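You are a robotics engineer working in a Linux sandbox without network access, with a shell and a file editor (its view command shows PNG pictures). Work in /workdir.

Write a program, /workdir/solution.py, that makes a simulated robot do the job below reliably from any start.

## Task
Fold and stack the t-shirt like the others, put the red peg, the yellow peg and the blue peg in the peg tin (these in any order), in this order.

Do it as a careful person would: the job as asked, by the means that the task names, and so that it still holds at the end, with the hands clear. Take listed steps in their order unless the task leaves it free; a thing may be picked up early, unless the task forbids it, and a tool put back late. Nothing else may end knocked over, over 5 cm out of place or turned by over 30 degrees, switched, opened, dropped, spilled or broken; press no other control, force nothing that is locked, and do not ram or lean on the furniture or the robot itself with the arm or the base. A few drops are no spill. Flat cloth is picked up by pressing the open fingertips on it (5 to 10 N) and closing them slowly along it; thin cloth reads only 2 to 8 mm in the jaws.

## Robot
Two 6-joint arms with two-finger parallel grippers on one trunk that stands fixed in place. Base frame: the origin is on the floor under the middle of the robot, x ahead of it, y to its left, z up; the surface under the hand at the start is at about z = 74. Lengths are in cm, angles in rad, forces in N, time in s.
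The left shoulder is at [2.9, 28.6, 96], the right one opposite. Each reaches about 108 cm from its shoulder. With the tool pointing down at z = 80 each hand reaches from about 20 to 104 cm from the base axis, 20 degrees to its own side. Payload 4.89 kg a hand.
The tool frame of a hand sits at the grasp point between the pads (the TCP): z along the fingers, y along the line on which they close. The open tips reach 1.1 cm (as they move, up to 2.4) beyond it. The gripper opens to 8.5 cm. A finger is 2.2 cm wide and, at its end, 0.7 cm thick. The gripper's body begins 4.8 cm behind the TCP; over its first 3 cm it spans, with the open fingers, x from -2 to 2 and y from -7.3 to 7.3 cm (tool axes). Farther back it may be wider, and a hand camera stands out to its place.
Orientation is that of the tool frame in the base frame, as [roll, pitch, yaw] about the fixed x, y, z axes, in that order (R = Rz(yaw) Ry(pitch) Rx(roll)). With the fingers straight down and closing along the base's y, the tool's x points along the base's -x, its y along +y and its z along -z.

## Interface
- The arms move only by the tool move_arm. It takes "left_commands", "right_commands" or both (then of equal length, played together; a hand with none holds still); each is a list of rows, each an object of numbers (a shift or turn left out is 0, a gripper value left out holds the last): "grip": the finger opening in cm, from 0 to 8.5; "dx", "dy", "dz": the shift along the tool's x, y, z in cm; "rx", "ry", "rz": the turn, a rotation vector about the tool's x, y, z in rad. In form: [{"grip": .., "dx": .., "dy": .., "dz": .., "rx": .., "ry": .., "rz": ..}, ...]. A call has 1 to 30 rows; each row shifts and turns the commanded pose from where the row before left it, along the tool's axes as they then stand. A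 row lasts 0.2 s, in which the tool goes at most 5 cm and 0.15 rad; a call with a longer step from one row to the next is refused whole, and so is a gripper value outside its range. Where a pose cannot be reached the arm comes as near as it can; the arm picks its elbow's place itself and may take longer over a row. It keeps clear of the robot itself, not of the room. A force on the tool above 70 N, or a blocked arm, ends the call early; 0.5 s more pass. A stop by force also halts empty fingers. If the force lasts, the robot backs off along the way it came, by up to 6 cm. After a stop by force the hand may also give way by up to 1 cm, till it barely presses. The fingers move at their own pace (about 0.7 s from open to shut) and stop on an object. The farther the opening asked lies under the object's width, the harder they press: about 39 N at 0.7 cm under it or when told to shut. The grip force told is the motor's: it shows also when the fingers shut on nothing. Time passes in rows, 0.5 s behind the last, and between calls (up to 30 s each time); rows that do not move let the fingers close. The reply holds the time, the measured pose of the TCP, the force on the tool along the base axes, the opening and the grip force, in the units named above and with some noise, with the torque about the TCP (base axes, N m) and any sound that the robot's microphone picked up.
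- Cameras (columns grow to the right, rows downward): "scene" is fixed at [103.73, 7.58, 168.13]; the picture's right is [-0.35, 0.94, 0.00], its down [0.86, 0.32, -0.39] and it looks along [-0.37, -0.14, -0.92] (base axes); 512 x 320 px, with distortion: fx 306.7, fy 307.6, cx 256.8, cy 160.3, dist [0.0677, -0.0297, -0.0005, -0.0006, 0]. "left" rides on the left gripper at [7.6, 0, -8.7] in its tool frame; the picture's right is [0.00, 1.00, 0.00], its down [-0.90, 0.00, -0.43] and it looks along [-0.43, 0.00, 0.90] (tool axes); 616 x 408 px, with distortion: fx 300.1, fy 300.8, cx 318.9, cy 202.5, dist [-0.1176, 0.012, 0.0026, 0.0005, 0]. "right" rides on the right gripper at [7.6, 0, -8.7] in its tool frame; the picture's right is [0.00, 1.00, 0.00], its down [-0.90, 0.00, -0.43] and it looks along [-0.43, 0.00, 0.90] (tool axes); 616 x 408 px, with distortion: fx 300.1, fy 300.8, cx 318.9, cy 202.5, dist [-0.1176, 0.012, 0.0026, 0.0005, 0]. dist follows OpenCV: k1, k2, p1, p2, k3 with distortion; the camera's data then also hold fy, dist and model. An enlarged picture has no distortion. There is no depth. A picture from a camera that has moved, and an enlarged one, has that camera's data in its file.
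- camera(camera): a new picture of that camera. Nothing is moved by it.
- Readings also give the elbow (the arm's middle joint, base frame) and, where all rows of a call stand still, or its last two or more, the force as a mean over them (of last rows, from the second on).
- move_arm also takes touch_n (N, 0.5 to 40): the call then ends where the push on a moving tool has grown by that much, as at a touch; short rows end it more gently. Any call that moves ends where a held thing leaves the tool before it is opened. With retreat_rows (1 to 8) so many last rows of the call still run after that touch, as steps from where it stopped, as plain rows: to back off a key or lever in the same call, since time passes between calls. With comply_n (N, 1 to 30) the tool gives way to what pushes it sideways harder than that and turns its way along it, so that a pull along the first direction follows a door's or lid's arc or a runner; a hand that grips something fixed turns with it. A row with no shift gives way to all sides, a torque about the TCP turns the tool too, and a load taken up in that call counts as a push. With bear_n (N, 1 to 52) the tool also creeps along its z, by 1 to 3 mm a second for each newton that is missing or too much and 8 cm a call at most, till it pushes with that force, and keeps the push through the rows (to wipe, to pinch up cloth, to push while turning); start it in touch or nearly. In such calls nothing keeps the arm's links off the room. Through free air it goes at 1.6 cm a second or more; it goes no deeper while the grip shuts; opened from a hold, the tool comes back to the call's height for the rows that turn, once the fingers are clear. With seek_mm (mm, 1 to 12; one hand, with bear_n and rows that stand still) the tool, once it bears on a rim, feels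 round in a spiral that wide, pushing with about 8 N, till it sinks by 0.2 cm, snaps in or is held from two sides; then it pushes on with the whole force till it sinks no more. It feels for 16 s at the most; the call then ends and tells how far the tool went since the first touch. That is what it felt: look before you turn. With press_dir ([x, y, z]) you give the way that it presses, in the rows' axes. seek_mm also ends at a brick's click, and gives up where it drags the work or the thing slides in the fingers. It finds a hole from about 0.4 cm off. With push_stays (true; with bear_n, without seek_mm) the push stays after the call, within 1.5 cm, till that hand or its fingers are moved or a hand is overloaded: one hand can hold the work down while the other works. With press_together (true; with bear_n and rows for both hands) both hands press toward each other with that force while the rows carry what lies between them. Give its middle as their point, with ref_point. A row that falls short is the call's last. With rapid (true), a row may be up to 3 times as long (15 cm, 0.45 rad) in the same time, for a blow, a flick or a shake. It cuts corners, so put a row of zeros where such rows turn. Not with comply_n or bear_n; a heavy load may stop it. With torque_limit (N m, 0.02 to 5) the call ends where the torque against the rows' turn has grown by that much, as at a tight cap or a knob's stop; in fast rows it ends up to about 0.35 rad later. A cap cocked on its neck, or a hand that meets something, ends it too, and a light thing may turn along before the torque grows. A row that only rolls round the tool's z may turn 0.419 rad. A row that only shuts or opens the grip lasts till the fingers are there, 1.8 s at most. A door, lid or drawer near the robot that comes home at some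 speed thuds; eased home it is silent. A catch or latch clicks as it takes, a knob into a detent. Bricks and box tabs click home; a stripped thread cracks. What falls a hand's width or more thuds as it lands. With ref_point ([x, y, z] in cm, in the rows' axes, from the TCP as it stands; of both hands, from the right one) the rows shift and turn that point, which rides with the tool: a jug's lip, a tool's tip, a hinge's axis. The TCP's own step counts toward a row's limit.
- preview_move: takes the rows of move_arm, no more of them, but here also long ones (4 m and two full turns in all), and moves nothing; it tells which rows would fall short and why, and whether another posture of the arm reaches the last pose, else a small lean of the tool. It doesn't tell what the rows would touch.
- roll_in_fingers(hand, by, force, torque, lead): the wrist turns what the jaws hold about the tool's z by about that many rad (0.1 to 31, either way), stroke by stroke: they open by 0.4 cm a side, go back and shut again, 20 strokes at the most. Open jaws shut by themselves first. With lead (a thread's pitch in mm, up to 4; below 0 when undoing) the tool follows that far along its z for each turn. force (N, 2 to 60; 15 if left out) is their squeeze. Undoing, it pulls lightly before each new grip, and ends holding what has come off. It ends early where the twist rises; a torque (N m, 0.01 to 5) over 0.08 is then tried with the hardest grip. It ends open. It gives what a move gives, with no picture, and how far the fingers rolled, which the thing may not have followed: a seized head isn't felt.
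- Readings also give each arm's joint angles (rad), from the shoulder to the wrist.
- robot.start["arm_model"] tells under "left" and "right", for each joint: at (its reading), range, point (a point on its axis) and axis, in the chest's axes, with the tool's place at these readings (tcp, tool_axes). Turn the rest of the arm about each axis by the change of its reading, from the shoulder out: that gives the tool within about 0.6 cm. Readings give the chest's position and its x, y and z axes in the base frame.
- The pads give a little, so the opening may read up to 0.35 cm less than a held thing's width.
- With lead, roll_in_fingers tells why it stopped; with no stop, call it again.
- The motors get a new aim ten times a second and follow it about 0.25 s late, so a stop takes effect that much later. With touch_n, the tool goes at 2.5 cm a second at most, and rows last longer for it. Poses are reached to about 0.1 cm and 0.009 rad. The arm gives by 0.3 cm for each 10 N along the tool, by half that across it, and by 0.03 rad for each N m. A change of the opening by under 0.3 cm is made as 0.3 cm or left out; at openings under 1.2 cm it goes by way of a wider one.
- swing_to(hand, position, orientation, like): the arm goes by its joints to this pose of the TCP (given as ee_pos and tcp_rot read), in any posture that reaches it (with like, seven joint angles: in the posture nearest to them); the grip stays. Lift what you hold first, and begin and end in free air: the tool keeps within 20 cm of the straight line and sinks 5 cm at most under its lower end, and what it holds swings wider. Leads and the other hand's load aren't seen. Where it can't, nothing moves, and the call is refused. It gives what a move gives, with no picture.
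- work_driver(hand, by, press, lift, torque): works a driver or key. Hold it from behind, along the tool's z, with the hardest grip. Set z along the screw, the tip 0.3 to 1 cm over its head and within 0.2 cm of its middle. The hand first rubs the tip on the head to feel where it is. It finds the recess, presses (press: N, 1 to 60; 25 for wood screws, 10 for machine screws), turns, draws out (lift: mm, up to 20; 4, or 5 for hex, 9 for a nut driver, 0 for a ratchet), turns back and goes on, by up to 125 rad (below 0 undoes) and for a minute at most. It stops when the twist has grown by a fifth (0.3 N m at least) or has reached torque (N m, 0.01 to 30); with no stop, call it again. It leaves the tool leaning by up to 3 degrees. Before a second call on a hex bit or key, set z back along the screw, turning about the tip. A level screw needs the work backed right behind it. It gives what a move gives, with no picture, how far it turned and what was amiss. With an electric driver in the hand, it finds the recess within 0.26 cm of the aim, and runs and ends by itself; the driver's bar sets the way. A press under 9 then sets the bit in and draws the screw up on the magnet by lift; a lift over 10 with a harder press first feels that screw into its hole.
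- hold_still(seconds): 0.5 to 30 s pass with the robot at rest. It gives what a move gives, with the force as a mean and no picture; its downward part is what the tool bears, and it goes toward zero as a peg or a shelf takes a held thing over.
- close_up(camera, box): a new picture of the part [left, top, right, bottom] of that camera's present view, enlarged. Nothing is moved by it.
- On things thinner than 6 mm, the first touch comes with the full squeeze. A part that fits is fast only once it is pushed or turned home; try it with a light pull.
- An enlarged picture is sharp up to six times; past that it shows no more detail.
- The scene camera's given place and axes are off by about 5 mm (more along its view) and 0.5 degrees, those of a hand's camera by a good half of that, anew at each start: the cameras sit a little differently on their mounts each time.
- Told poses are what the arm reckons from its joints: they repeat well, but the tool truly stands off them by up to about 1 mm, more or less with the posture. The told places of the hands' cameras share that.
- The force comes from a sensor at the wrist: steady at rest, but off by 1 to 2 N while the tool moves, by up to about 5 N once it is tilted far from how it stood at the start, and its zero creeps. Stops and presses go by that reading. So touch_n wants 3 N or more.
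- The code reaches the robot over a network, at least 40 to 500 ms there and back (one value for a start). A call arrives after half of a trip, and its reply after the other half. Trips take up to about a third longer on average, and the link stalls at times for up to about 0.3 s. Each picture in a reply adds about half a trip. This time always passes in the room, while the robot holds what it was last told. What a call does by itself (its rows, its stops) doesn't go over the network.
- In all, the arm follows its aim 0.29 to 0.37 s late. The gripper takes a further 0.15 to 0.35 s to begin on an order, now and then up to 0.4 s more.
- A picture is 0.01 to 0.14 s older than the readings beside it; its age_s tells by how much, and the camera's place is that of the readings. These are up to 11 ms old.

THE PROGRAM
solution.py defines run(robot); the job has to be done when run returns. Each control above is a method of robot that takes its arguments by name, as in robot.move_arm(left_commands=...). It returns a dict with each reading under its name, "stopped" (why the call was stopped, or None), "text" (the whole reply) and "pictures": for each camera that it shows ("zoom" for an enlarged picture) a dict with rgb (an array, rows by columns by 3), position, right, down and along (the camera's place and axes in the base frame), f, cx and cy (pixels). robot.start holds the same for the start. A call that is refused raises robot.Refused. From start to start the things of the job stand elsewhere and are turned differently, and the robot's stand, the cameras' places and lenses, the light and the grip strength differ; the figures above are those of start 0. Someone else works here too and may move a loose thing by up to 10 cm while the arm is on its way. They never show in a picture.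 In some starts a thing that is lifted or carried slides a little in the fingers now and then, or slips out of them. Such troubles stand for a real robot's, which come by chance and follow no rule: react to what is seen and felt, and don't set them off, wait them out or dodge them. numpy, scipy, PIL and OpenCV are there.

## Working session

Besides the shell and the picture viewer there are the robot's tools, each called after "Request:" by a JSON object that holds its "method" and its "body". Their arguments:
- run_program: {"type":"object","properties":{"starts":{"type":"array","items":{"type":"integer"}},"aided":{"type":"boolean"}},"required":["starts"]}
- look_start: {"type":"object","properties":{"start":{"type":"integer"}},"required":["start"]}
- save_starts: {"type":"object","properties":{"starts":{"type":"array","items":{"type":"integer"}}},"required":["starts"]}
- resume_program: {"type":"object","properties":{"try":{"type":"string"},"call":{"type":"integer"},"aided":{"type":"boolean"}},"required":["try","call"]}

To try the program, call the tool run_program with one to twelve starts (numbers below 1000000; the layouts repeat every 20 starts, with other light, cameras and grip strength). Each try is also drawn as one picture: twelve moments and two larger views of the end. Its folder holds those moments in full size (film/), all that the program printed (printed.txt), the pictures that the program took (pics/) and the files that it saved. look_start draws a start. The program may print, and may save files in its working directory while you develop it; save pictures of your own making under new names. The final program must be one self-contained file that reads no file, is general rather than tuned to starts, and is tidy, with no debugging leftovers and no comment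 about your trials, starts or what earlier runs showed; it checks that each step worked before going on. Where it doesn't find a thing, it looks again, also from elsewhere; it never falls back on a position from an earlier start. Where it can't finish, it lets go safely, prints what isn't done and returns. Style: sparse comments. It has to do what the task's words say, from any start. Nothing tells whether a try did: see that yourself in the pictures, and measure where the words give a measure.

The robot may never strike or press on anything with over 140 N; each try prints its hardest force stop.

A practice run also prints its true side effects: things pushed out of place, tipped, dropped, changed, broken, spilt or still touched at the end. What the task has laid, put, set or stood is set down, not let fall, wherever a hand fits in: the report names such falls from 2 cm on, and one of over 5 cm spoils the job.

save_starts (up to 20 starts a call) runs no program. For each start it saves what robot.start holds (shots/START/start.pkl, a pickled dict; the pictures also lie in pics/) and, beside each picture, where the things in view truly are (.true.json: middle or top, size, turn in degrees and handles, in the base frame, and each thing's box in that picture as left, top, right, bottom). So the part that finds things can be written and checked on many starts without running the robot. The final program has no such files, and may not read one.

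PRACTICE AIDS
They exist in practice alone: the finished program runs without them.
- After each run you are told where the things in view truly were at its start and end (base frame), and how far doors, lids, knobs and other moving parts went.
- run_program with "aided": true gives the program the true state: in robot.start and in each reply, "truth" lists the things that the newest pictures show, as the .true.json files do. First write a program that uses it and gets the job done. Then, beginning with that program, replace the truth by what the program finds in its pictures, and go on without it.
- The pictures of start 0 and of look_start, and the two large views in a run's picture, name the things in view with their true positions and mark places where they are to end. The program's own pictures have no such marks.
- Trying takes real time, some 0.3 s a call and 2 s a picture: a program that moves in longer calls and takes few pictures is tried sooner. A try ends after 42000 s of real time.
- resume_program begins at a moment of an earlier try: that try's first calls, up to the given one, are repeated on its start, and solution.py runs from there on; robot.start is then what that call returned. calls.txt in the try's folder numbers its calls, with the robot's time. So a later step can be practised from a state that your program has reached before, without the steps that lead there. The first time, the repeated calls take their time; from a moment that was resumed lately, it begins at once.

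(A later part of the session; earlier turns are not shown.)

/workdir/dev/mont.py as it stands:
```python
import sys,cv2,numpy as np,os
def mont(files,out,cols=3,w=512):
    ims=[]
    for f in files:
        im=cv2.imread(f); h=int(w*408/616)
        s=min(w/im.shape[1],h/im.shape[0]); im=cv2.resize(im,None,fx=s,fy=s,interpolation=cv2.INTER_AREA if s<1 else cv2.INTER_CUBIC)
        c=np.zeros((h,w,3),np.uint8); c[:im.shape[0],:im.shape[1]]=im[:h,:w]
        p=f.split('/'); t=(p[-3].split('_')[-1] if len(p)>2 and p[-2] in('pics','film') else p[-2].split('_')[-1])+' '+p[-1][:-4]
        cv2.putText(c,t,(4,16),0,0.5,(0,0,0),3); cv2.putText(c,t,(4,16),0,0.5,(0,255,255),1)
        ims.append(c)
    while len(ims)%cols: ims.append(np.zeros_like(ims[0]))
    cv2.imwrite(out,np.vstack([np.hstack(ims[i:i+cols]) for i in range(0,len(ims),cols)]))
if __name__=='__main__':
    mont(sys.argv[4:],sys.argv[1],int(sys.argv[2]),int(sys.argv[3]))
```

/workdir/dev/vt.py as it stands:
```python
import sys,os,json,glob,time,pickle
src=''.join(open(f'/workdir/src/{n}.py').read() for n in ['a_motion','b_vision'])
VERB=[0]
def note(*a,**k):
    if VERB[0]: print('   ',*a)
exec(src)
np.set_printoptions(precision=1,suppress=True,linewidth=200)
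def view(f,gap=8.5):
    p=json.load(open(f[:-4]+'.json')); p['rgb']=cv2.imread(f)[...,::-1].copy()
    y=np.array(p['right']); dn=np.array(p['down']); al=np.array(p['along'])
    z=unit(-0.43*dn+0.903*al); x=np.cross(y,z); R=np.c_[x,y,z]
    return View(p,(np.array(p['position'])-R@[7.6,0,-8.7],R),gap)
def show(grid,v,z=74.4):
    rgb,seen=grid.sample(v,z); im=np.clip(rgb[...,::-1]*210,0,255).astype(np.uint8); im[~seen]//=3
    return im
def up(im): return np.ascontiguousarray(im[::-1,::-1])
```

```bash
cd /workdir && grep -n -A40 "^FAULT" runs/015_start15/log.txt | cut -c1-260; echo; grep -n -B3 -A28 "^stacked" runs/015_start15/log.txt | cut -c1-260; grep -E "^(survey|dock)" runs/015_start15/log.txt | cut -c1-250
```

```text
196:FAULT ['stack', 0, 0.75, ['left', 'right']]
197-  #147 t=286.2 r=47 move 4 {left:[69.5 -12.6 102.9|-1.21|0.17 -0.15] right:[74.9 -26.7 102.9|1.93|0.00 0.00]} l(e=0.4 g=2.49 F=[-1  0  0]) r(e=0.2 g=2.52 F=[0 0 0])
198-  #148 t=288.5 r=14 move 4 {left:[69.5 -12.6 102.9|-1.21|0.17 -0.15] right:[74.9 -26.7 102.9|1.93|0.00 0.00]} l(e=0.4 g=0.00 F=[0 0 0]) r(e=0.2 g=0.00 F=[0 0 0])
199-failed
200-put down []
201-  #149 t=290.9 r=7 move 5 {left:[68.8 -12.0 115.8|-1.21|0.15 -0.13] right:[74.9 -26.7 115.9|1.93|0.00 0.00]} l(e=0.4 g=3.60 F=[-1  0  0]) r(e=0.3 g=3.60 F=[ 0 -1  0])
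202-  #150 t=293.7 r=10 move 10 {left:[48.0 45.0 112.0|0.00|0.00 0.00] right:[60.1 -19.9 85.2|-1.11|0.09 -0.18]} l(e=0.4 g=8.53 F=[0 0 1]) r(e=0.2 g=8.47 F=[0 0 0])
203-  #151 t=294.9 r=12 move 2 {right:[60.1 -19.9 78.2|-1.11|0.09 -0.18]} r(e=0.3 g=8.47 F=[0 0 0])
204-  #152 t=297.7 r=79 move 10 {right:[60.1 -19.9 73.2|-1.11|0.09 -0.18]} r(e=0.2 g=8.53 F=[0 0 3])
205-  #153 t=303.9 r=297 move 27 {right:[71.9 -43.6 85.2|-1.11|0.09 -0.18]} r(e=0.2 g=8.47 F=[ 1  0 -1])
206-  #154 t=305.6 r=7 move 5 {left:[48.0 45.0 112.0|0.00|0.00 0.00] right:[78.0 -55.7 108.0|-0.19|0.00 0.00]} l(e=0.4 g=8.53 F=[0 0 0]) r(e=0.2 g=8.47 F=[0 0 0])
207-  #155 t=305.6 r=1 look right truth [[68.8, -30.4, 74.5], [81.7, -43.1, 76.8], [82.8, -34.1, 74.1], [77.0, -31.7, 74.1]] neck [73.9, -21.0, 74.8] open 0.29 top 80.9 blue [78.5, -54.7, 77.1] 20.0/0 yellow [79.6, -54.7, 75.0] 21.0/0
208-pushed Box(78.0,-55.7 27deg 22.0x18.1 top 78.1) Box(76.6,-46.0 -84deg 38.4x23.3 top 78.1)
209-  #156 t=307.7 r=8 move 5 {left:[60.0 16.0 125.0|0.00|0.00 0.00] right:[60.0 -16.0 125.0|0.00|0.00 0.00]} l(e=0.4 g=8.53 F=[0 0 0]) r(e=0.1 g=8.47 F=[1 0 1])
210-  #157 t=307.7 r=1 look left
211-  #158 t=307.7 r=1 look right
212-  #159 t=309.4 r=5 move 2 {left:[66.1 5.6 125.0|0.00|0.04 -0.03] right:[66.1 -26.4 125.0|0.00|0.00 0.00]} l(e=0.0 g=8.53 F=[0 0 0]) r(e=0.1 g=8.47 F=[0 0 0])
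213-  #160 t=309.4 r=1 look left
214-  #161 t=309.4 r=1 look right
215-cloth 424 6.20 [ 78.3 -33.5] map10
216-pinch {right:[85.8 -44.3 74.5|-0.91|0.00 -0.00]}
217-  #162 t=312.1 r=29 move 7 {left:[48.0 45.0 112.0|0.00|0.00 0.00] right:[85.8 -44.3 74.5|-0.91|0.00 -0.00]} l(e=0.1 g=3.51 F=[0 0 0]) r(e=1.2 g=4.09 F=[ 0  4 18])
218-  #163 t=314.6 r=73 move 6 {right:[85.8 -44.3 74.5|-0.91|0.00 -0.00]} r(e=0.9 g=3.39 F=[2 0 7])
219-  #164 t=316.9 r=37 move 4 {right:[85.9 -44.5 88.1|-0.91|0.00 -0.00]} r(e=0.2 g=3.65 F=[0 0 0])
220-put down []
221-  #165 t=319.7 r=8 move 5 {left:[60.0 16.0 125.0|0.00|0.00 0.00] right:[60.0 -16.0 125.0|0.00|0.00 0.00]} l(e=0.1 g=8.53 F=[0 0 0]) r(e=0.3 g=8.53 F=[0 0 0])
222-  #166 t=319.7 r=2 look left truth [[68.8, -30.4, 74.5], [81.4, -43.0, 76.6], [82.8, -34.1, 74.1], [77.0, -31.7, 74.1]] neck [73.9, -21.0, 74.8] open 0.29 top 80.7
223-  #167 t=319.7 r=1 look right
224-cloth 443 13.90 [ 78.6 -34. ] map11
225-pinch {right:[86.3 -44.4 74.5|-0.91|0.00 -0.00]}
226-  #168 t=322.4 r=19 move 8 {left:[48.0 45.0 112.0|0.00|0.00 0.00] right:[86.3 -44.4 74.5|-0.91|0.00 -0.00]} l(e=0.1 g=3.48 F=[0 0 0]) r(e=3.4 g=3.51 F=[-1  0  1]) STOP stopped in row 8 (right hand): the force on the tool passed its limit at 70 N (the readi
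227-  #169 t=325.0 r=41 move 6 {right:[86.3 -44.4 74.5|-0.91|0.00 -0.00]} r(e=3.1 g=0.00 F=[-2 -1  9])
228-  #170 t=327.4 r=28 move 5 {right:[86.4 -44.5 90.4|-0.92|0.00 -0.00]} r(e=0.3 g=3.60 F=[0 0 0])
229-put down []
230-  #171 t=329.1 r=5 move 5 {left:[60.0 16.0 125.0|0.00|0.00 0.00] right:[60.0 -16.0 125.0|0.00|0.00 -0.00]} l(e=0.1 g=8.53 F=[-1  0  0]) r(e=0.1 g=8.53 F=[0 0 0])
231-  #172 t=329.1 r=1 look left truth [[68.8, -30.4, 74.5], [81.8, -43.0, 76.5], [82.8, -34.1, 74.1], [77.0, -31.7, 74.1]] neck [73.9, -21.0, 74.8] open 0.29 top 80.7
232-  #173 t=329.1 r=1 look right
233-  #174 t=331.6 r=6 move 2 {left:[66.2 5.7 125.0|0.00|0.04 -0.03] right:[66.2 -26.3 125.0|0.00|0.00 0.00]} l(e=0.0 g=8.53 F=[0 0 0]) r(e=0.1 g=8.53 F=[0 0 0])
234-  #175 t=331.6 r=1 look left
235-  #176 t=331.6 r=1 look right
236-cloth 423 6.80 [ 78.2 -33.5] map12

346-  #255 t=511.4 r=76 move 6 {left:[53.3 -21.8 92.2|-1.24|0.38 0.13] right:[58.2 -36.1 92.2|1.90|0.38 0.13]} l(e=0.5 g=2.64 F=[0 0 0]) r(e=0.1 g=2.64 F=[-1  0 -1])
347-  #256 t=513.8 r=9 move 8 {left:[48.0 45.0 112.0|0.00|0.00 0.00] right:[67.8 -24.9 108.0|0.27|0.00 0.00]} l(e=0.3 g=8.47 F=[0 1 1]) r(e=0.2 g=8.53 F=[0 0 0])
348-  #257 t=513.8 r=1 look right truth [[70.5, -18.5, 80.1], [73.8, -31.0, 80.3], [72.5, -26.8, 79.2], [71.4, -26.8, 78.7]] neck [77.6, -21.6, 78.7] open 0.29 top 81.7
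349:stacked [-12.9 -10.5] [11.1  9.6] Box(66.9,-25.7 16deg 23.8x19.6 top 74.0) 0.28 0.92 36.36 [-1.6  0.3] map21
350-  #258 t=513.8 r=1 peek [ 67.8 -24.9] 22
351-  #259 t=515.2 r=4 move 2 {left:[48.0 45.0 112.0|0.00|0.00 0.00] right:[67.8 -24.9 106.1|0.33|0.00 0.00]} l(e=0.3 g=8.47 F=[0 0 0]) r(e=0.1 g=8.53 F=[1 0 1])
352-  #260 t=515.2 r=1 look right
353-  #261 t=516.5 r=4 move 2 {left:[48.0 45.0 112.0|0.00|0.00 0.00] right:[61.1 -27.2 103.0|0.33|0.28 0.10]} l(e=0.3 g=8.47 F=[0 0 0]) r(e=0.1 g=8.53 F=[0 0 0])
354-  #262 t=516.5 r=2 look right
355-  #263 t=519.0 r=7 move 8 {left:[48.0 45.0 112.0|0.00|0.00 0.00] right:[62.2 -8.6 93.8|1.90|0.29 -0.85]} l(e=0.3 g=8.47 F=[0 0 0]) r(e=0.1 g=8.53 F=[0 1 0])
356-  #264 t=519.0 r=1 look right
357-around
358-  #265 t=522.1 r=10 move 11 {left:[48.0 45.0 112.0|0.00|0.00 0.00] right:[61.0 -11.4 85.2|-1.11|0.09 -0.18]} l(e=0.3 g=8.47 F=[0 0 0]) r(e=0.1 g=8.53 F=[1 1 0])
359-  #266 t=523.3 r=5 move 2 {right:[61.0 -11.4 78.2|-1.11|0.09 -0.18]} r(e=0.2 g=8.53 F=[1 1 1])
360-  #267 t=526.1 r=8 move 10 {right:[61.0 -11.4 73.2|-1.11|0.09 -0.18]} r(e=0.2 g=8.53 F=[1 0 1])
361-  #268 t=530.1 r=102 move 16 {right:[70.3 -29.8 73.2|-1.11|0.09 -0.18]} r(e=0.1 g=8.53 F=[0 1 0])
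362-  #269 t=534.1 r=101 move 16 {right:[76.1 -41.5 85.2|-1.11|0.09 -0.18]} r(e=0.2 g=8.53 F=[ 1  1 -1])
363-  #270 t=535.8 r=7 move 5 {left:[48.0 45.0 112.0|0.00|0.00 0.00] right:[82.1 -53.6 108.0|-0.15|0.00 0.00]} l(e=0.3 g=8.47 F=[0 0 0]) r(e=0.3 g=8.53 F=[0 0 0])
364-  #271 t=535.8 r=2 look right truth [[84.5, -45.6, 80.1], [89.0, -57.8, 80.3], [87.3, -53.7, 79.2], [86.2, -53.8, 78.7]] neck [91.9, -48.1, 78.7] open 0.29 top 81.7 blue [83.1, -51.7, 77.1] 24.0/0 yellow [83.6, -52.4, 75.0] 24.0/0
365-pushed Box(82.1,-53.6 19deg 22.0x18.3 top 78.1) Box(81.7,-52.9 22deg 24.2x20.2 top 78.1)
366-put down []
367-put down []
368-  #272 t=538.1 r=9 move 7 {left:[93.1 16.5 97.3|-0.29|0.24 -0.07] right:[48.0 -56.0 112.0|0.00|0.00 0.00]} l(e=0.4 g=8.47 F=[0 0 0]) r(e=0.1 g=8.53 F=[0 0 0])
369-  #273 t=538.1 r=1 look left
370-tin score 0.57
371-pinpoint the tin Box(98.8,14.8 100deg 13.0x11.0 top 78.5)
372-  #274 t=541.0 r=10 move 2 {left:[97.7 21.0 89.2|0.17|0.30 0.05] right:[48.0 -56.0 112.0|0.00|0.00 0.00]} l(e=0.1 g=3.19 F=[0 0 0]) r(e=0.1 g=3.16 F=[0 0 0])
373-  #275 t=542.2 r=3 move 2 {left:[97.7 21.0 80.2|0.17|0.30 0.05]} l(e=0.2 g=3.19 F=[0 0 0])
374-  #276 t=544.6 r=8 move 8 {left:[97.7 21.0 76.2|0.17|0.30 0.05]} l(e=0.2 g=3.19 F=[-1  0  0])
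375-  #277 t=545.9 r=6 move 1 {left:[97.7 21.0 76.2|0.17|0.30 0.05]} l(e=0.2 g=0.29 F=[-1  0  0])
376-  #278 t=548.1 r=14 move 7 {left:[91.0 9.4 80.2|0.09|0.30 0.03]} l(e=0.2 g=0.29 F=[ 0  1 -2])
377-  #279 t=549.1 r=5 move 1 {left:[91.0 9.4 77.7|0.09|0.30 0.03]} l(e=0.2 g=0.29 F=[-1  0 -2])
dock shift [ 0. 27.]
survey 44.00 35.00 0.00 Box(78.0,-55.7 27deg 22.2x18.2 top 78.1) Box(91.8,2.8 100deg 13.0x11.0 top 78.5) [ 73.4 -26.7] {red:Box(66.9,15.0 113deg 6.5x2.1 top 74.0) yellow:Box(75.4,9.6 -147deg 7.1x2.1 top 74.0) blue:Box(83.7,24.5 -150deg 6.9x2.1 top 74
dock Box(65.9,-31.5 27deg 22.2x18.1 top 78.1)
dock Box(67.8,-24.8 20deg 22.1x18.2 top 78.1)
```

View /workdir/runs/015_start13/film.png

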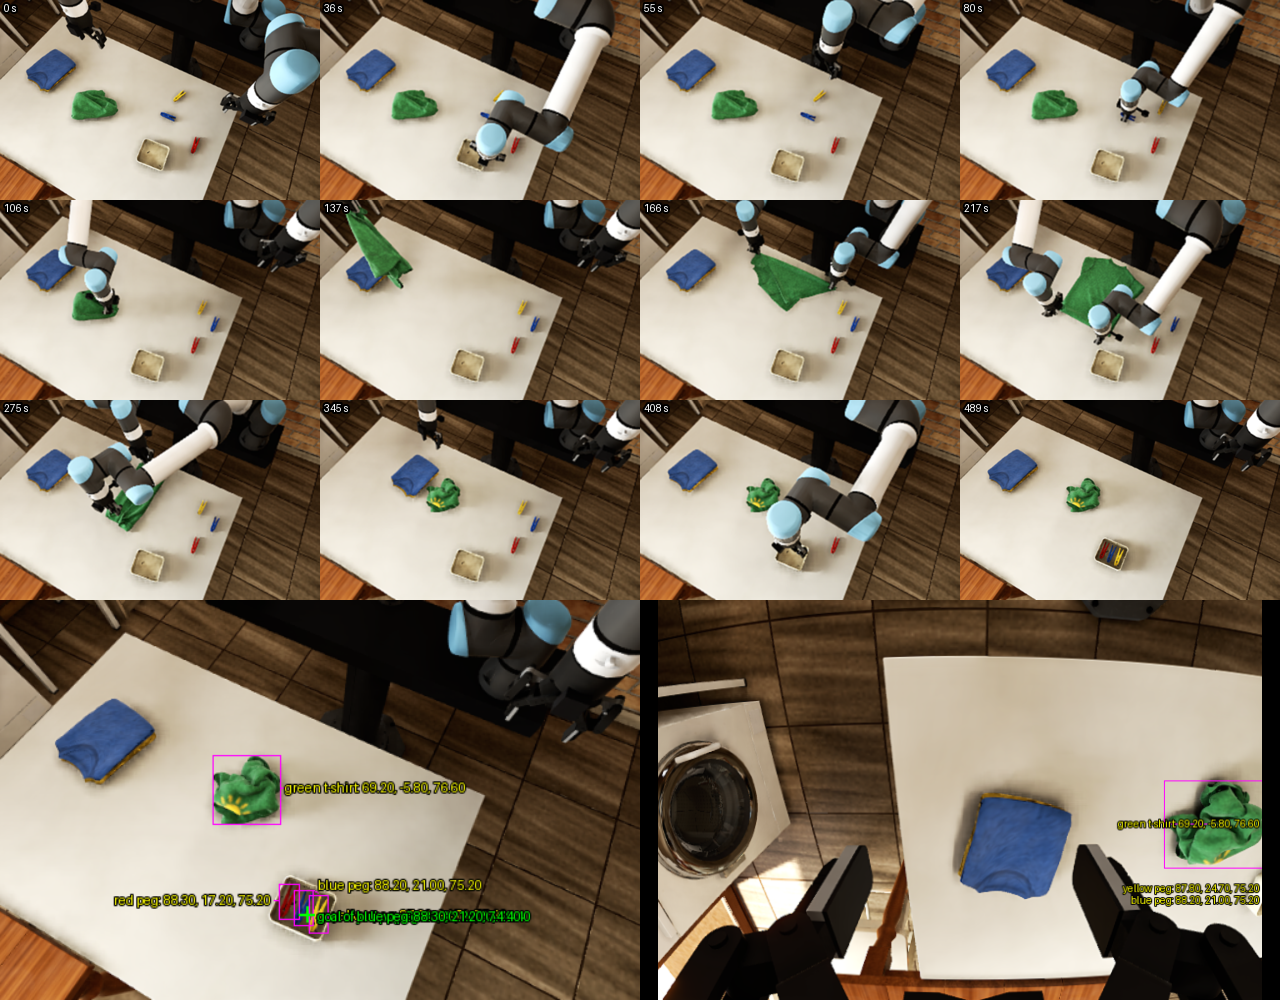

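View /workdir/runs/015_start15/film.png

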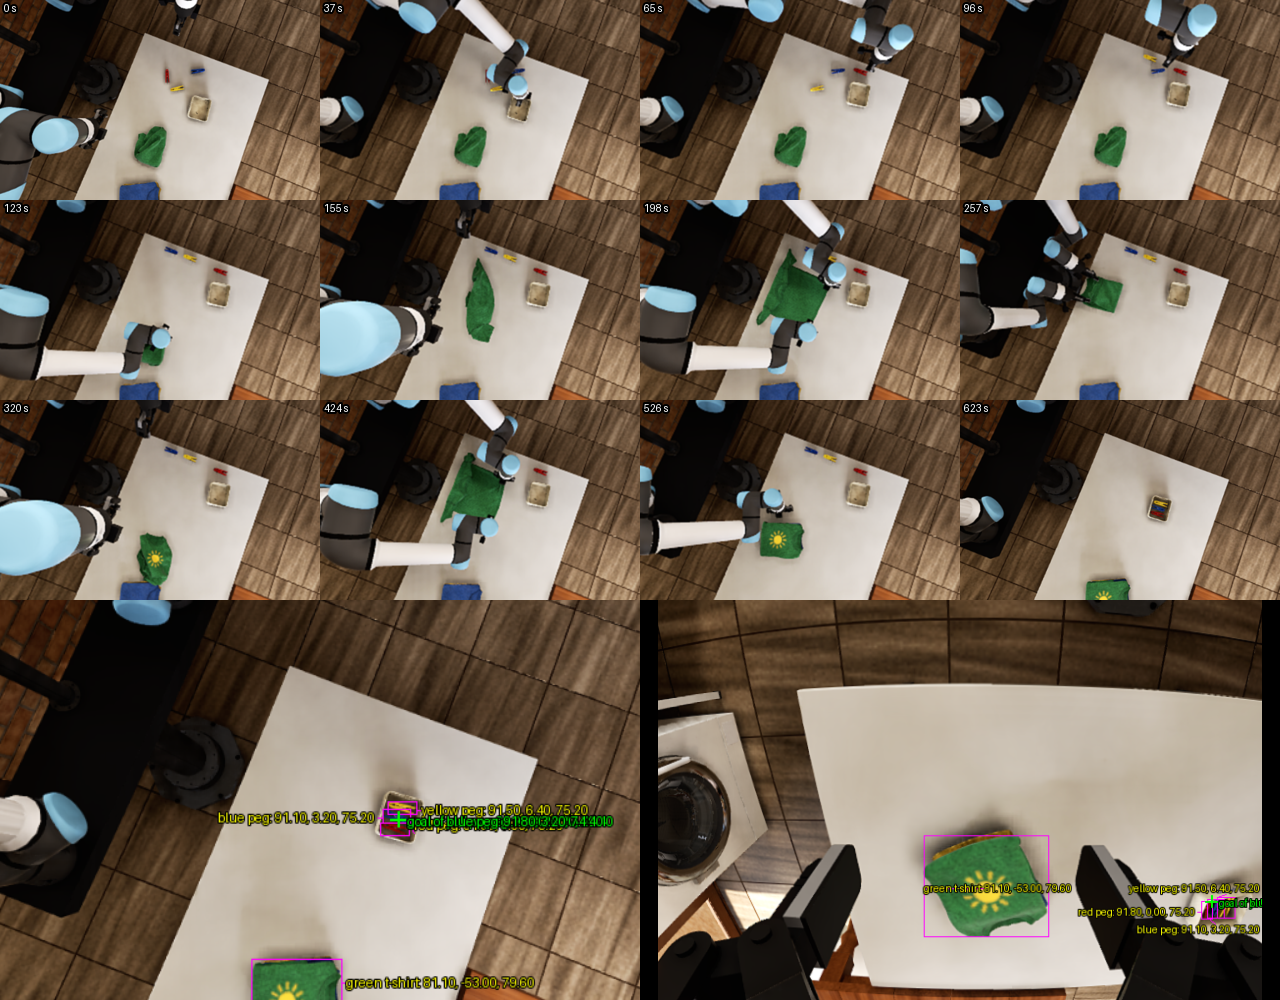

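```bash
cd /workdir && cat dev/hi.py; for s in 0 11 19 17; do echo == $s; ls runs/015_start$s/pics | grep png | tr '\n' ' ' | cut -c1-3000; echo; grep -nE "peek|^stacked|^strip|^bundle|^folded side" runs/015_start$s/log.txt | cut -c1-250; done
```

```text
# high-contrast top-down views: hi.py out cols run:lo-hi ...   (index = n-th pair of hand pictures taken from above the site)
exec(open('/workdir/dev/vt.py').read())
out,cols=sys.argv[1],int(sys.argv[2]); ims=[]
for a in sys.argv[3:]:
    d,_,sel=a.partition(':'); fs=sorted(glob.glob(f'/workdir/runs/{d}/map*.png'))
    if sel: lo,hi=sel.split('-'); fs=fs[int(lo)-1:int(hi)]
    for f in fs:
        im=cv2.imread(f)
        im=im[:,im.shape[1]//2:][60:280,90:310] if im.shape[0]>300 else im[50:-50,50:-50]
        im=cv2.resize(im,(250,250),interpolation=cv2.INTER_CUBIC).astype(float)
        g=im[...,1]; m=(g>1.25*im[...,2])&(g>1.2*im[...,0]); med=np.median(g[m]) if m.any() else 128
        im[m]=np.clip(((g[m]/med-1)*2.0+1)[:,None]*[90,160,90],0,255)
        im=np.ascontiguousarray(im.astype(np.uint8)); cv2.putText(im,d.split('start')[1]+':'+f[-6:-4],(2,12),0,.45,(0,0,255),1); ims.append(im)
    while len(ims)%cols and len(fs)>2: ims.append(np.zeros_like(ims[0]))
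while len(ims)%cols: ims.append(np.zeros_like(ims[0]))
cv2.imwrite(out,np.vstack([np.hstack(ims[i:i+cols]) for i in range(0,len(ims),cols)]))
== 0
000_left.png 000_right.png 000_scene.png 002_left.png 003_right.png 005_left.png 006_right.png 009_right.png 015_right.png 028_right.png 040_right.png 053_left.png 054_right.png 057_left.png 058_right.png 060_left.png 061_right.png 071_left.png 072_right.png 082_left.png 083_right.png 094_left.png 095_right.png 105_left.png 106_right.png 116_left.png 117_right.png 126_left.png 127_right.png 137_left.png 138_right.png 147_left.png 148_right.png 158_left.png 159_right.png 166_left.png 167_right.png 174_left.png 175_right.png 176_zoom.png 182_left.png 183_right.png 184_zoom.png 187_right.png 192_right.png 197_zoom.png 201_right.png 202_zoom.png 204_right.png 206_right.png 208_right.png 216_right.png 224_left.png 225_right.png 233_left.png 234_right.png 242_left.png 243_right.png 252_left.png 253_right.png 261_left.png 262_right.png 271_left.png 272_right.png 279_left.png 280_right.png 286_left.png 287_right.png 288_zoom.png 295_left.png 296_right.png 297_zoom.png 299_right.png 304_right.png 308_zoom.png 313_right.png 314_zoom.png 316_right.png 318_right.png 320_right.png 327_right.png 329_right.png 330_right.png 333_right.png 343_right.png 344_right.png 346_right.png 357_right.png 358_right.png 360_right.png 370_right.png 371_right.png 

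185:folded side [ -0.4 -24.3] [39.4  9.2] [8.1 7.8 8.8 9.  9.2 8.9 8.9 8.8 8.8 9.  9.2 8.9] [-15.6 -16.2 -15.  -14.5 -14.8 -14.9 -19.2 -21.5 -23.7 -23.5 -18.1 -14.9]
195:folded side [-0.4 -8.8] [39.9 10.4] [ 8.4  8.3  9.3  9.7  9.7  9.9  9.9  9.8 10.  10.2 10.2 10.4] [-7.1 -7.4 -8.5 -8.5 -8.8 -8.6 -8.2 -8.2 -8.2 -8.3 -8.1 -8.1]
196:strip Box(65.7,-1.5 -177deg 40.3x18.7 top 74.0)
197:  #144 t=290.8 r=1 peek [65.7 -1.5] 28
207:bundle Box(56.0,-1.9 -178deg 23.1x19.1 top 74.0) 0.30
208:  #152 t=304.7 r=1 peek [56.  -1.9] 20
223:  #163 t=329.1 r=4 peek truth [[81.3, -22.6, 87.4], [79.7, -32.8, 85.8], [82.9, -32.7, 94.2], [82.3, -26.2, 89.4]] neck [86.4, -23.9, 80.7] open 0.11 top 104.0
228:stacked [-11.9 -10.4] [11.8 10.9] Box(67.8,-26.3 6deg 23.7x21.4 top 74.0) 0.40 0.92 35.12 [-0.8  0.8] map14
229:  #168 t=337.1 r=1 peek [ 67.8 -26.5] 22
323:folded side [ -1.7 -24.8] [41.4  8.8] [6.9 7.6 8.  8.3 8.5 8.4 8.6 8.6 8.8 8.7 8.7 8.7] [-16.1 -16.2 -16.  -16.  -15.8 -15.8 -15.9 -15.9 -21.5 -23.3 -24.8 -19.8]
333:folded side [-1.7 -8.4] [41.1  9.5] [7.9 8.6 9.  9.2 9.2 9.4 9.4 9.3 9.5 9.5 9.5 9.4] [-6.6 -6.9 -7.5 -7.5 -7.8 -7.8 -7.9 -7.9 -8.  -8.  -8.3 -8.4]
334:strip Box(62.5,-0.9 -180deg 43.0x17.8 top 74.0)
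335:  #247 t=507.4 r=1 peek [62.5 -0.9] 28
345:bundle Box(51.5,-0.6 -180deg 22.0x18.2 top 74.0) 0.50
346:  #255 t=521.8 r=2 peek [51.5 -0.6] 20
361:  #266 t=544.2 r=3 peek truth [[83.6, -20.6, 84.6], [83.9, -30.1, 84.4], [83.1, -30.9, 87.5], [82.4, -28.8, 88.5]] neck [86.2, -24.7, 82.3] open 0.1 top 104.1
366:stacked [-11.5 -11. ] [11.7  9.6] Box(68.2,-26.2 -2deg 23.1x19.7 top 74.0) 0.45 0.92 35.04 [-2.5  0.2] map24
367:  #271 t=552.4 r=1 peek [ 68.3 -25.3] 22
== 11
000_left.png 000_right.png 000_scene.png 002_left.png 003_right.png 005_left.png 006_right.png 009_right.png 015_left.png 028_left.png 031_right.png 043_left.png 056_left.png 069_left.png 070_right.png 072_left.png 073_right.png 076_left.png 077_right.png 086_left.png 087_right.png 097_left.png 098_right.png 109_left.png 110_right.png 120_left.png 121_right.png 131_left.png 132_right.png 139_left.png 140_right.png 147_left.png 148_right.png 149_zoom.png 156_left.png 157_right.png 158_zoom.png 160_right.png 166_right.png 170_zoom.png 175_right.png 176_zoom.png 178_right.png 180_right.png 182_right.png 184_right.png 191_right.png 199_left.png 200_right.png 208_left.png 209_right.png 217_left.png 218_right.png 227_left.png 228_right.png 237_left.png 238_right.png 247_left.png 248_right.png 256_left.png 257_right.png 265_left.png 266_right.png 274_left.png 275_right.png 284_left.png 285_right.png 294_left.png 295_right.png 304_left.png 305_right.png 313_left.png 314_right.png 323_left.png 324_right.png 333_left.png 334_right.png 340_left.png 341_right.png 

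150:folded side [ -2.3 -20.8] [41.5  8.5] [7.3 7.9 7.9 8.1 8.4 8.4 8.4 8.4 8.4 8.5 8.5 8.2] [-16.2 -16.1 -16.1 -16.1 -16.1 -16.1 -16.1 -16.1 -19.8 -20.6 -20.5 -18.8]
160:folded side [-2.2 -8. ] [41.5  9.2] [8.3 8.6 8.6 8.9 8.9 9.2 9.2 9.2 9.2 9.2 9.2 9. ] [-6.2 -6.6 -6.6 -6.9 -7.1 -7.3 -7.6 -7.6 -7.3 -7.6 -7.8 -8. ]
161:strip Box(63.4,-0.9 180deg 43.8x17.2 top 74.0)
162:  #120 t=245.3 r=2 peek [63.4 -0.9] 28
172:bundle Box(52.4,-1.0 177deg 24.1x17.5 top 74.0) 0.24
173:  #128 t=261.7 r=2 peek [52.4 -1. ] 20
188:  #139 t=285.8 r=35 peek truth [[76.7, -21.8, 86.8], [74.0, -35.4, 87.6], [77.0, -30.1, 84.3], [76.3, -23.9, 87.0]] neck [80.7, -23.8, 80.5] open 0.1 top 104.1
193:stacked [-11.5 -11.4] [12.7 10. ] Box(63.1,-28.4 8deg 24.1x21.3 top 74.0) 1.52 0.88 37.92 [-0.5  2.3] map10
194:  #144 t=294.6 r=2 peek [ 62.5 -27.7] 22
403:folded side [ -1.3 -21.3] [40.8  9. ] [8.  7.3 7.5 8.3 8.5 8.8 8.8 8.9 8.9 9.  9.  8.9] [-15.9 -15.5 -15.  -15.2 -15.4 -15.6 -15.8 -17.2 -18.7 -20.1 -21.3 -17.7]
== 19
000_left.png 000_right.png 000_scene.png 002_left.png 003_right.png 005_left.png 006_right.png 009_right.png 015_left.png 028_left.png 030_left.png 043_left.png 056_left.png 069_left.png 070_right.png 072_left.png 073_right.png 076_left.png 077_right.png 086_left.png 087_right.png 097_left.png 098_right.png 107_left.png 108_right.png 118_left.png 119_right.png 134_left.png 135_right.png 144_left.png 145_right.png 155_left.png 156_right.png 165_left.png 166_right.png 175_left.png 176_right.png 185_left.png 186_right.png 193_left.png 194_right.png 201_left.png 202_right.png 203_zoom.png 208_left.png 209_right.png 216_left.png 217_right.png 218_zoom.png 220_right.png 225_right.png 230_zoom.png 234_right.png 235_zoom.png 237_right.png 239_right.png 241_right.png 248_right.png 254_right.png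 262_left.png 263_right.png 271_left.png 272_right.png 280_left.png 281_right.png 288_left.png 289_right.png 298_left.png 299_right.png 308_left.png 309_right.png 315_left.png 316_right.png 323_left.png 324_right.png 325_zoom.png 331_left.png 332_right.png 333_zoom.png 335_right.png 340_right.png 345_zoom.png 

215:folded side [ -1.1 -20. ] [40.6 10.9] [ 7.9  8.6  9.3 10.  10.4 10.6 10.8 10.8 10.7 10.9 10.6 10.8] [-15.1 -14.9 -14.5 -14.8 -14.8 -15.1 -15.2 -20.  -19.3 -19.1 -18.9 -15.7]
225:folded side [-1.1 -8.5] [40.6 11. ] [ 8.1  8.8  9.5 10.  10.4 10.6 10.8 11.  10.9 10.9 10.8 10.8] [-7.1 -6.9 -7.2 -7.3 -7.3 -7.6 -7.7 -7.8 -8.1 -8.1 -8.2 -8.5]
226:strip Box(70.9,-2.6 -180deg 41.8x19.2 top 74.0)
227:  #168 t=380.5 r=1 peek [70.9 -2.6] 28
245:bundle Box(61.5,-2.6 -180deg 23.5x19.8 top 74.0) 0.50
246:  #182 t=406.9 r=1 peek [61.5 -2.6] 20
261:  #193 t=429.6 r=4 peek truth [[79.9, -21.3, 85.8], [78.6, -34.5, 84.3], [82.2, -35.4, 81.8], [80.5, -21.8, 89.4]] neck [82.3, -23.9, 80.6] open 0.12 top 104.5
266:stacked [-11.7 -12.8] [13.4 11.9] Box(67.7,-29.1 7deg 25.2x24.6 top 74.0) 0.96 0.84 37.20 [-2.   2.7] map16
267:  #198 t=438.5 r=2 peek [ 66.8 -28.8] 22
366:folded side [ -1.4 -19.1] [40.6  9.2] [7.  7.7 7.8 8.2 8.3 8.7 8.8 8.9 8.8 9.  9.1 9. ] [-16.  -15.6 -15.8 -15.9 -15.7 -15.6 -15.5 -15.6 -16.9 -17.8 -18.7 -17.3]
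376:folded side [-1.4 -8.7] [40.5  9.6] [7.5 7.9 8.3 8.4 8.6 8.9 9.1 9.2 9.1 9.2 9.6 9.5] [-7.2 -7.4 -7.7 -7.9 -8.  -8.1 -8.2 -8.1 -8.2 -8.3 -8.7 -8.3]
377:strip Box(69.0,0.1 180deg 42.0x18.2 top 74.0)
378:  #281 t=625.2 r=1 peek [69.   0.1] 28
388:bundle Box(58.8,0.1 180deg 22.0x18.8 top 74.0) 0.62
389:  #289 t=640.0 r=2 peek [58.8  0.1] 20
404:  #300 t=662.9 r=5 peek truth [[80.3, -21.1, 85.9], [81.3, -29.8, 85.1], [81.5, -19.7, 90.5], [79.3, -13.6, 88.4]] neck [84.7, -22.0, 82.3] open 0.1 top 104.5
== 17
000_left.png 000_right.png 000_scene.png 002_left.png 003_right.png 005_left.png 006_right.png 009_right.png 015_left.png 028_left.png 031_left.png 044_left.png 053_left.png 055_left.png 068_left.png 081_left.png 082_right.png 084_left.png 085_right.png 087_left.png 089_right.png 098_left.png 099_right.png 108_left.png 109_right.png 118_left.png 119_right.png 130_left.png 131_right.png 140_left.png 141_right.png 151_left.png 152_right.png 159_left.png 160_right.png 170_left.png 171_right.png 178_left.png 179_right.png 180_zoom.png 190_left.png 191_right.png 198_left.png 199_right.png 200_zoom.png 202_right.png 207_right.png 212_zoom.png 216_right.png 217_zoom.png 220_right.png 222_right.png 224_right.png 232_right.png 234_left.png 244_left.png 247_left.png 248_left.png 250_left.png 261_left.png 262_left.png 264_left.png 274_left.png 275_left.png 278_left.png 288_left.png 289_left.png 

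171:folded side [ -0.8 -20.6] [40.4  8.9] [7.  7.5 8.  8.2 8.4 8.6 8.6 8.5 8.7 8.7 8.9 8.6] [-16.4 -15.9 -16.  -16.  -16.  -16.  -16.1 -17.2 -18.4 -19.7 -20.5 -17.2]
185:folded side [ -1. -19.] [40.2  9. ] [6.5 7.2 7.7 7.9 8.1 8.4 8.5 8.5 8.7 8.7 8.9 8.9] [-17.1 -16.9 -16.7 -16.7 -16.6 -16.6 -16.4 -16.9 -17.9 -18.7 -19.  -17.2]
195:folded side [-1.5 -8.2] [40.2  9.2] [8.  8.5 8.9 8.9 8.9 9.  9.  9.  9.  9.  9.2 9.2] [-5.6 -6.1 -6.7 -7.  -7.2 -7.3 -7.6 -7.6 -7.6 -7.7 -7.7 -8. ]
196:strip Box(64.2,-3.1 -177deg 41.9x17.3 top 74.0)
197:  #147 t=304.3 r=2 peek [64.2 -3.1] 28
220:bundle Box(54.3,-2.7 -179deg 21.9x19.4 top 74.0) 2.12
221:  #165 t=337.5 r=2 peek [54.3 -2.7] 20
236:  #176 t=362.2 r=5 peek truth [[83.7, -16.7, 85.7], [81.7, -30.7, 85.0], [82.5, -30.8, 85.8], [81.5, -23.3, 86.0]] neck [84.9, -24.2, 82.3] open 0.12 top 103.6
241:stacked [-11.  -10.5] [11.3  8.7] Box(68.4,-26.4 -0deg 21.6x19.2 top 74.0) 0.80 0.92 36.20 [-1.9  0.4] map13
242:  #181 t=371.0 r=2 peek [ 68.2 -25.8] 22
```

```bash
cd /workdir && R=runs/015_start; python3 dev/mont.py v/a.png 5 380 ${R}0/pics/{176,184,197,202}_zoom.png ${R}0/pics/201_right.png ${R}0/pics/{288,297,308,314}_zoom.png ${R}0/pics/313_right.png ${R}11/pics/{149,158,170,176}_zoom.png ${R}11/pics/175_right.png ${R}19/pics/{203,218,230,235}_zoom.png ${R}19/pics/234_right.png ${R}17/pics/{180,200,212,217}_zoom.png ${R}17/pics/216_right.png
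```

```text
(no output)
```

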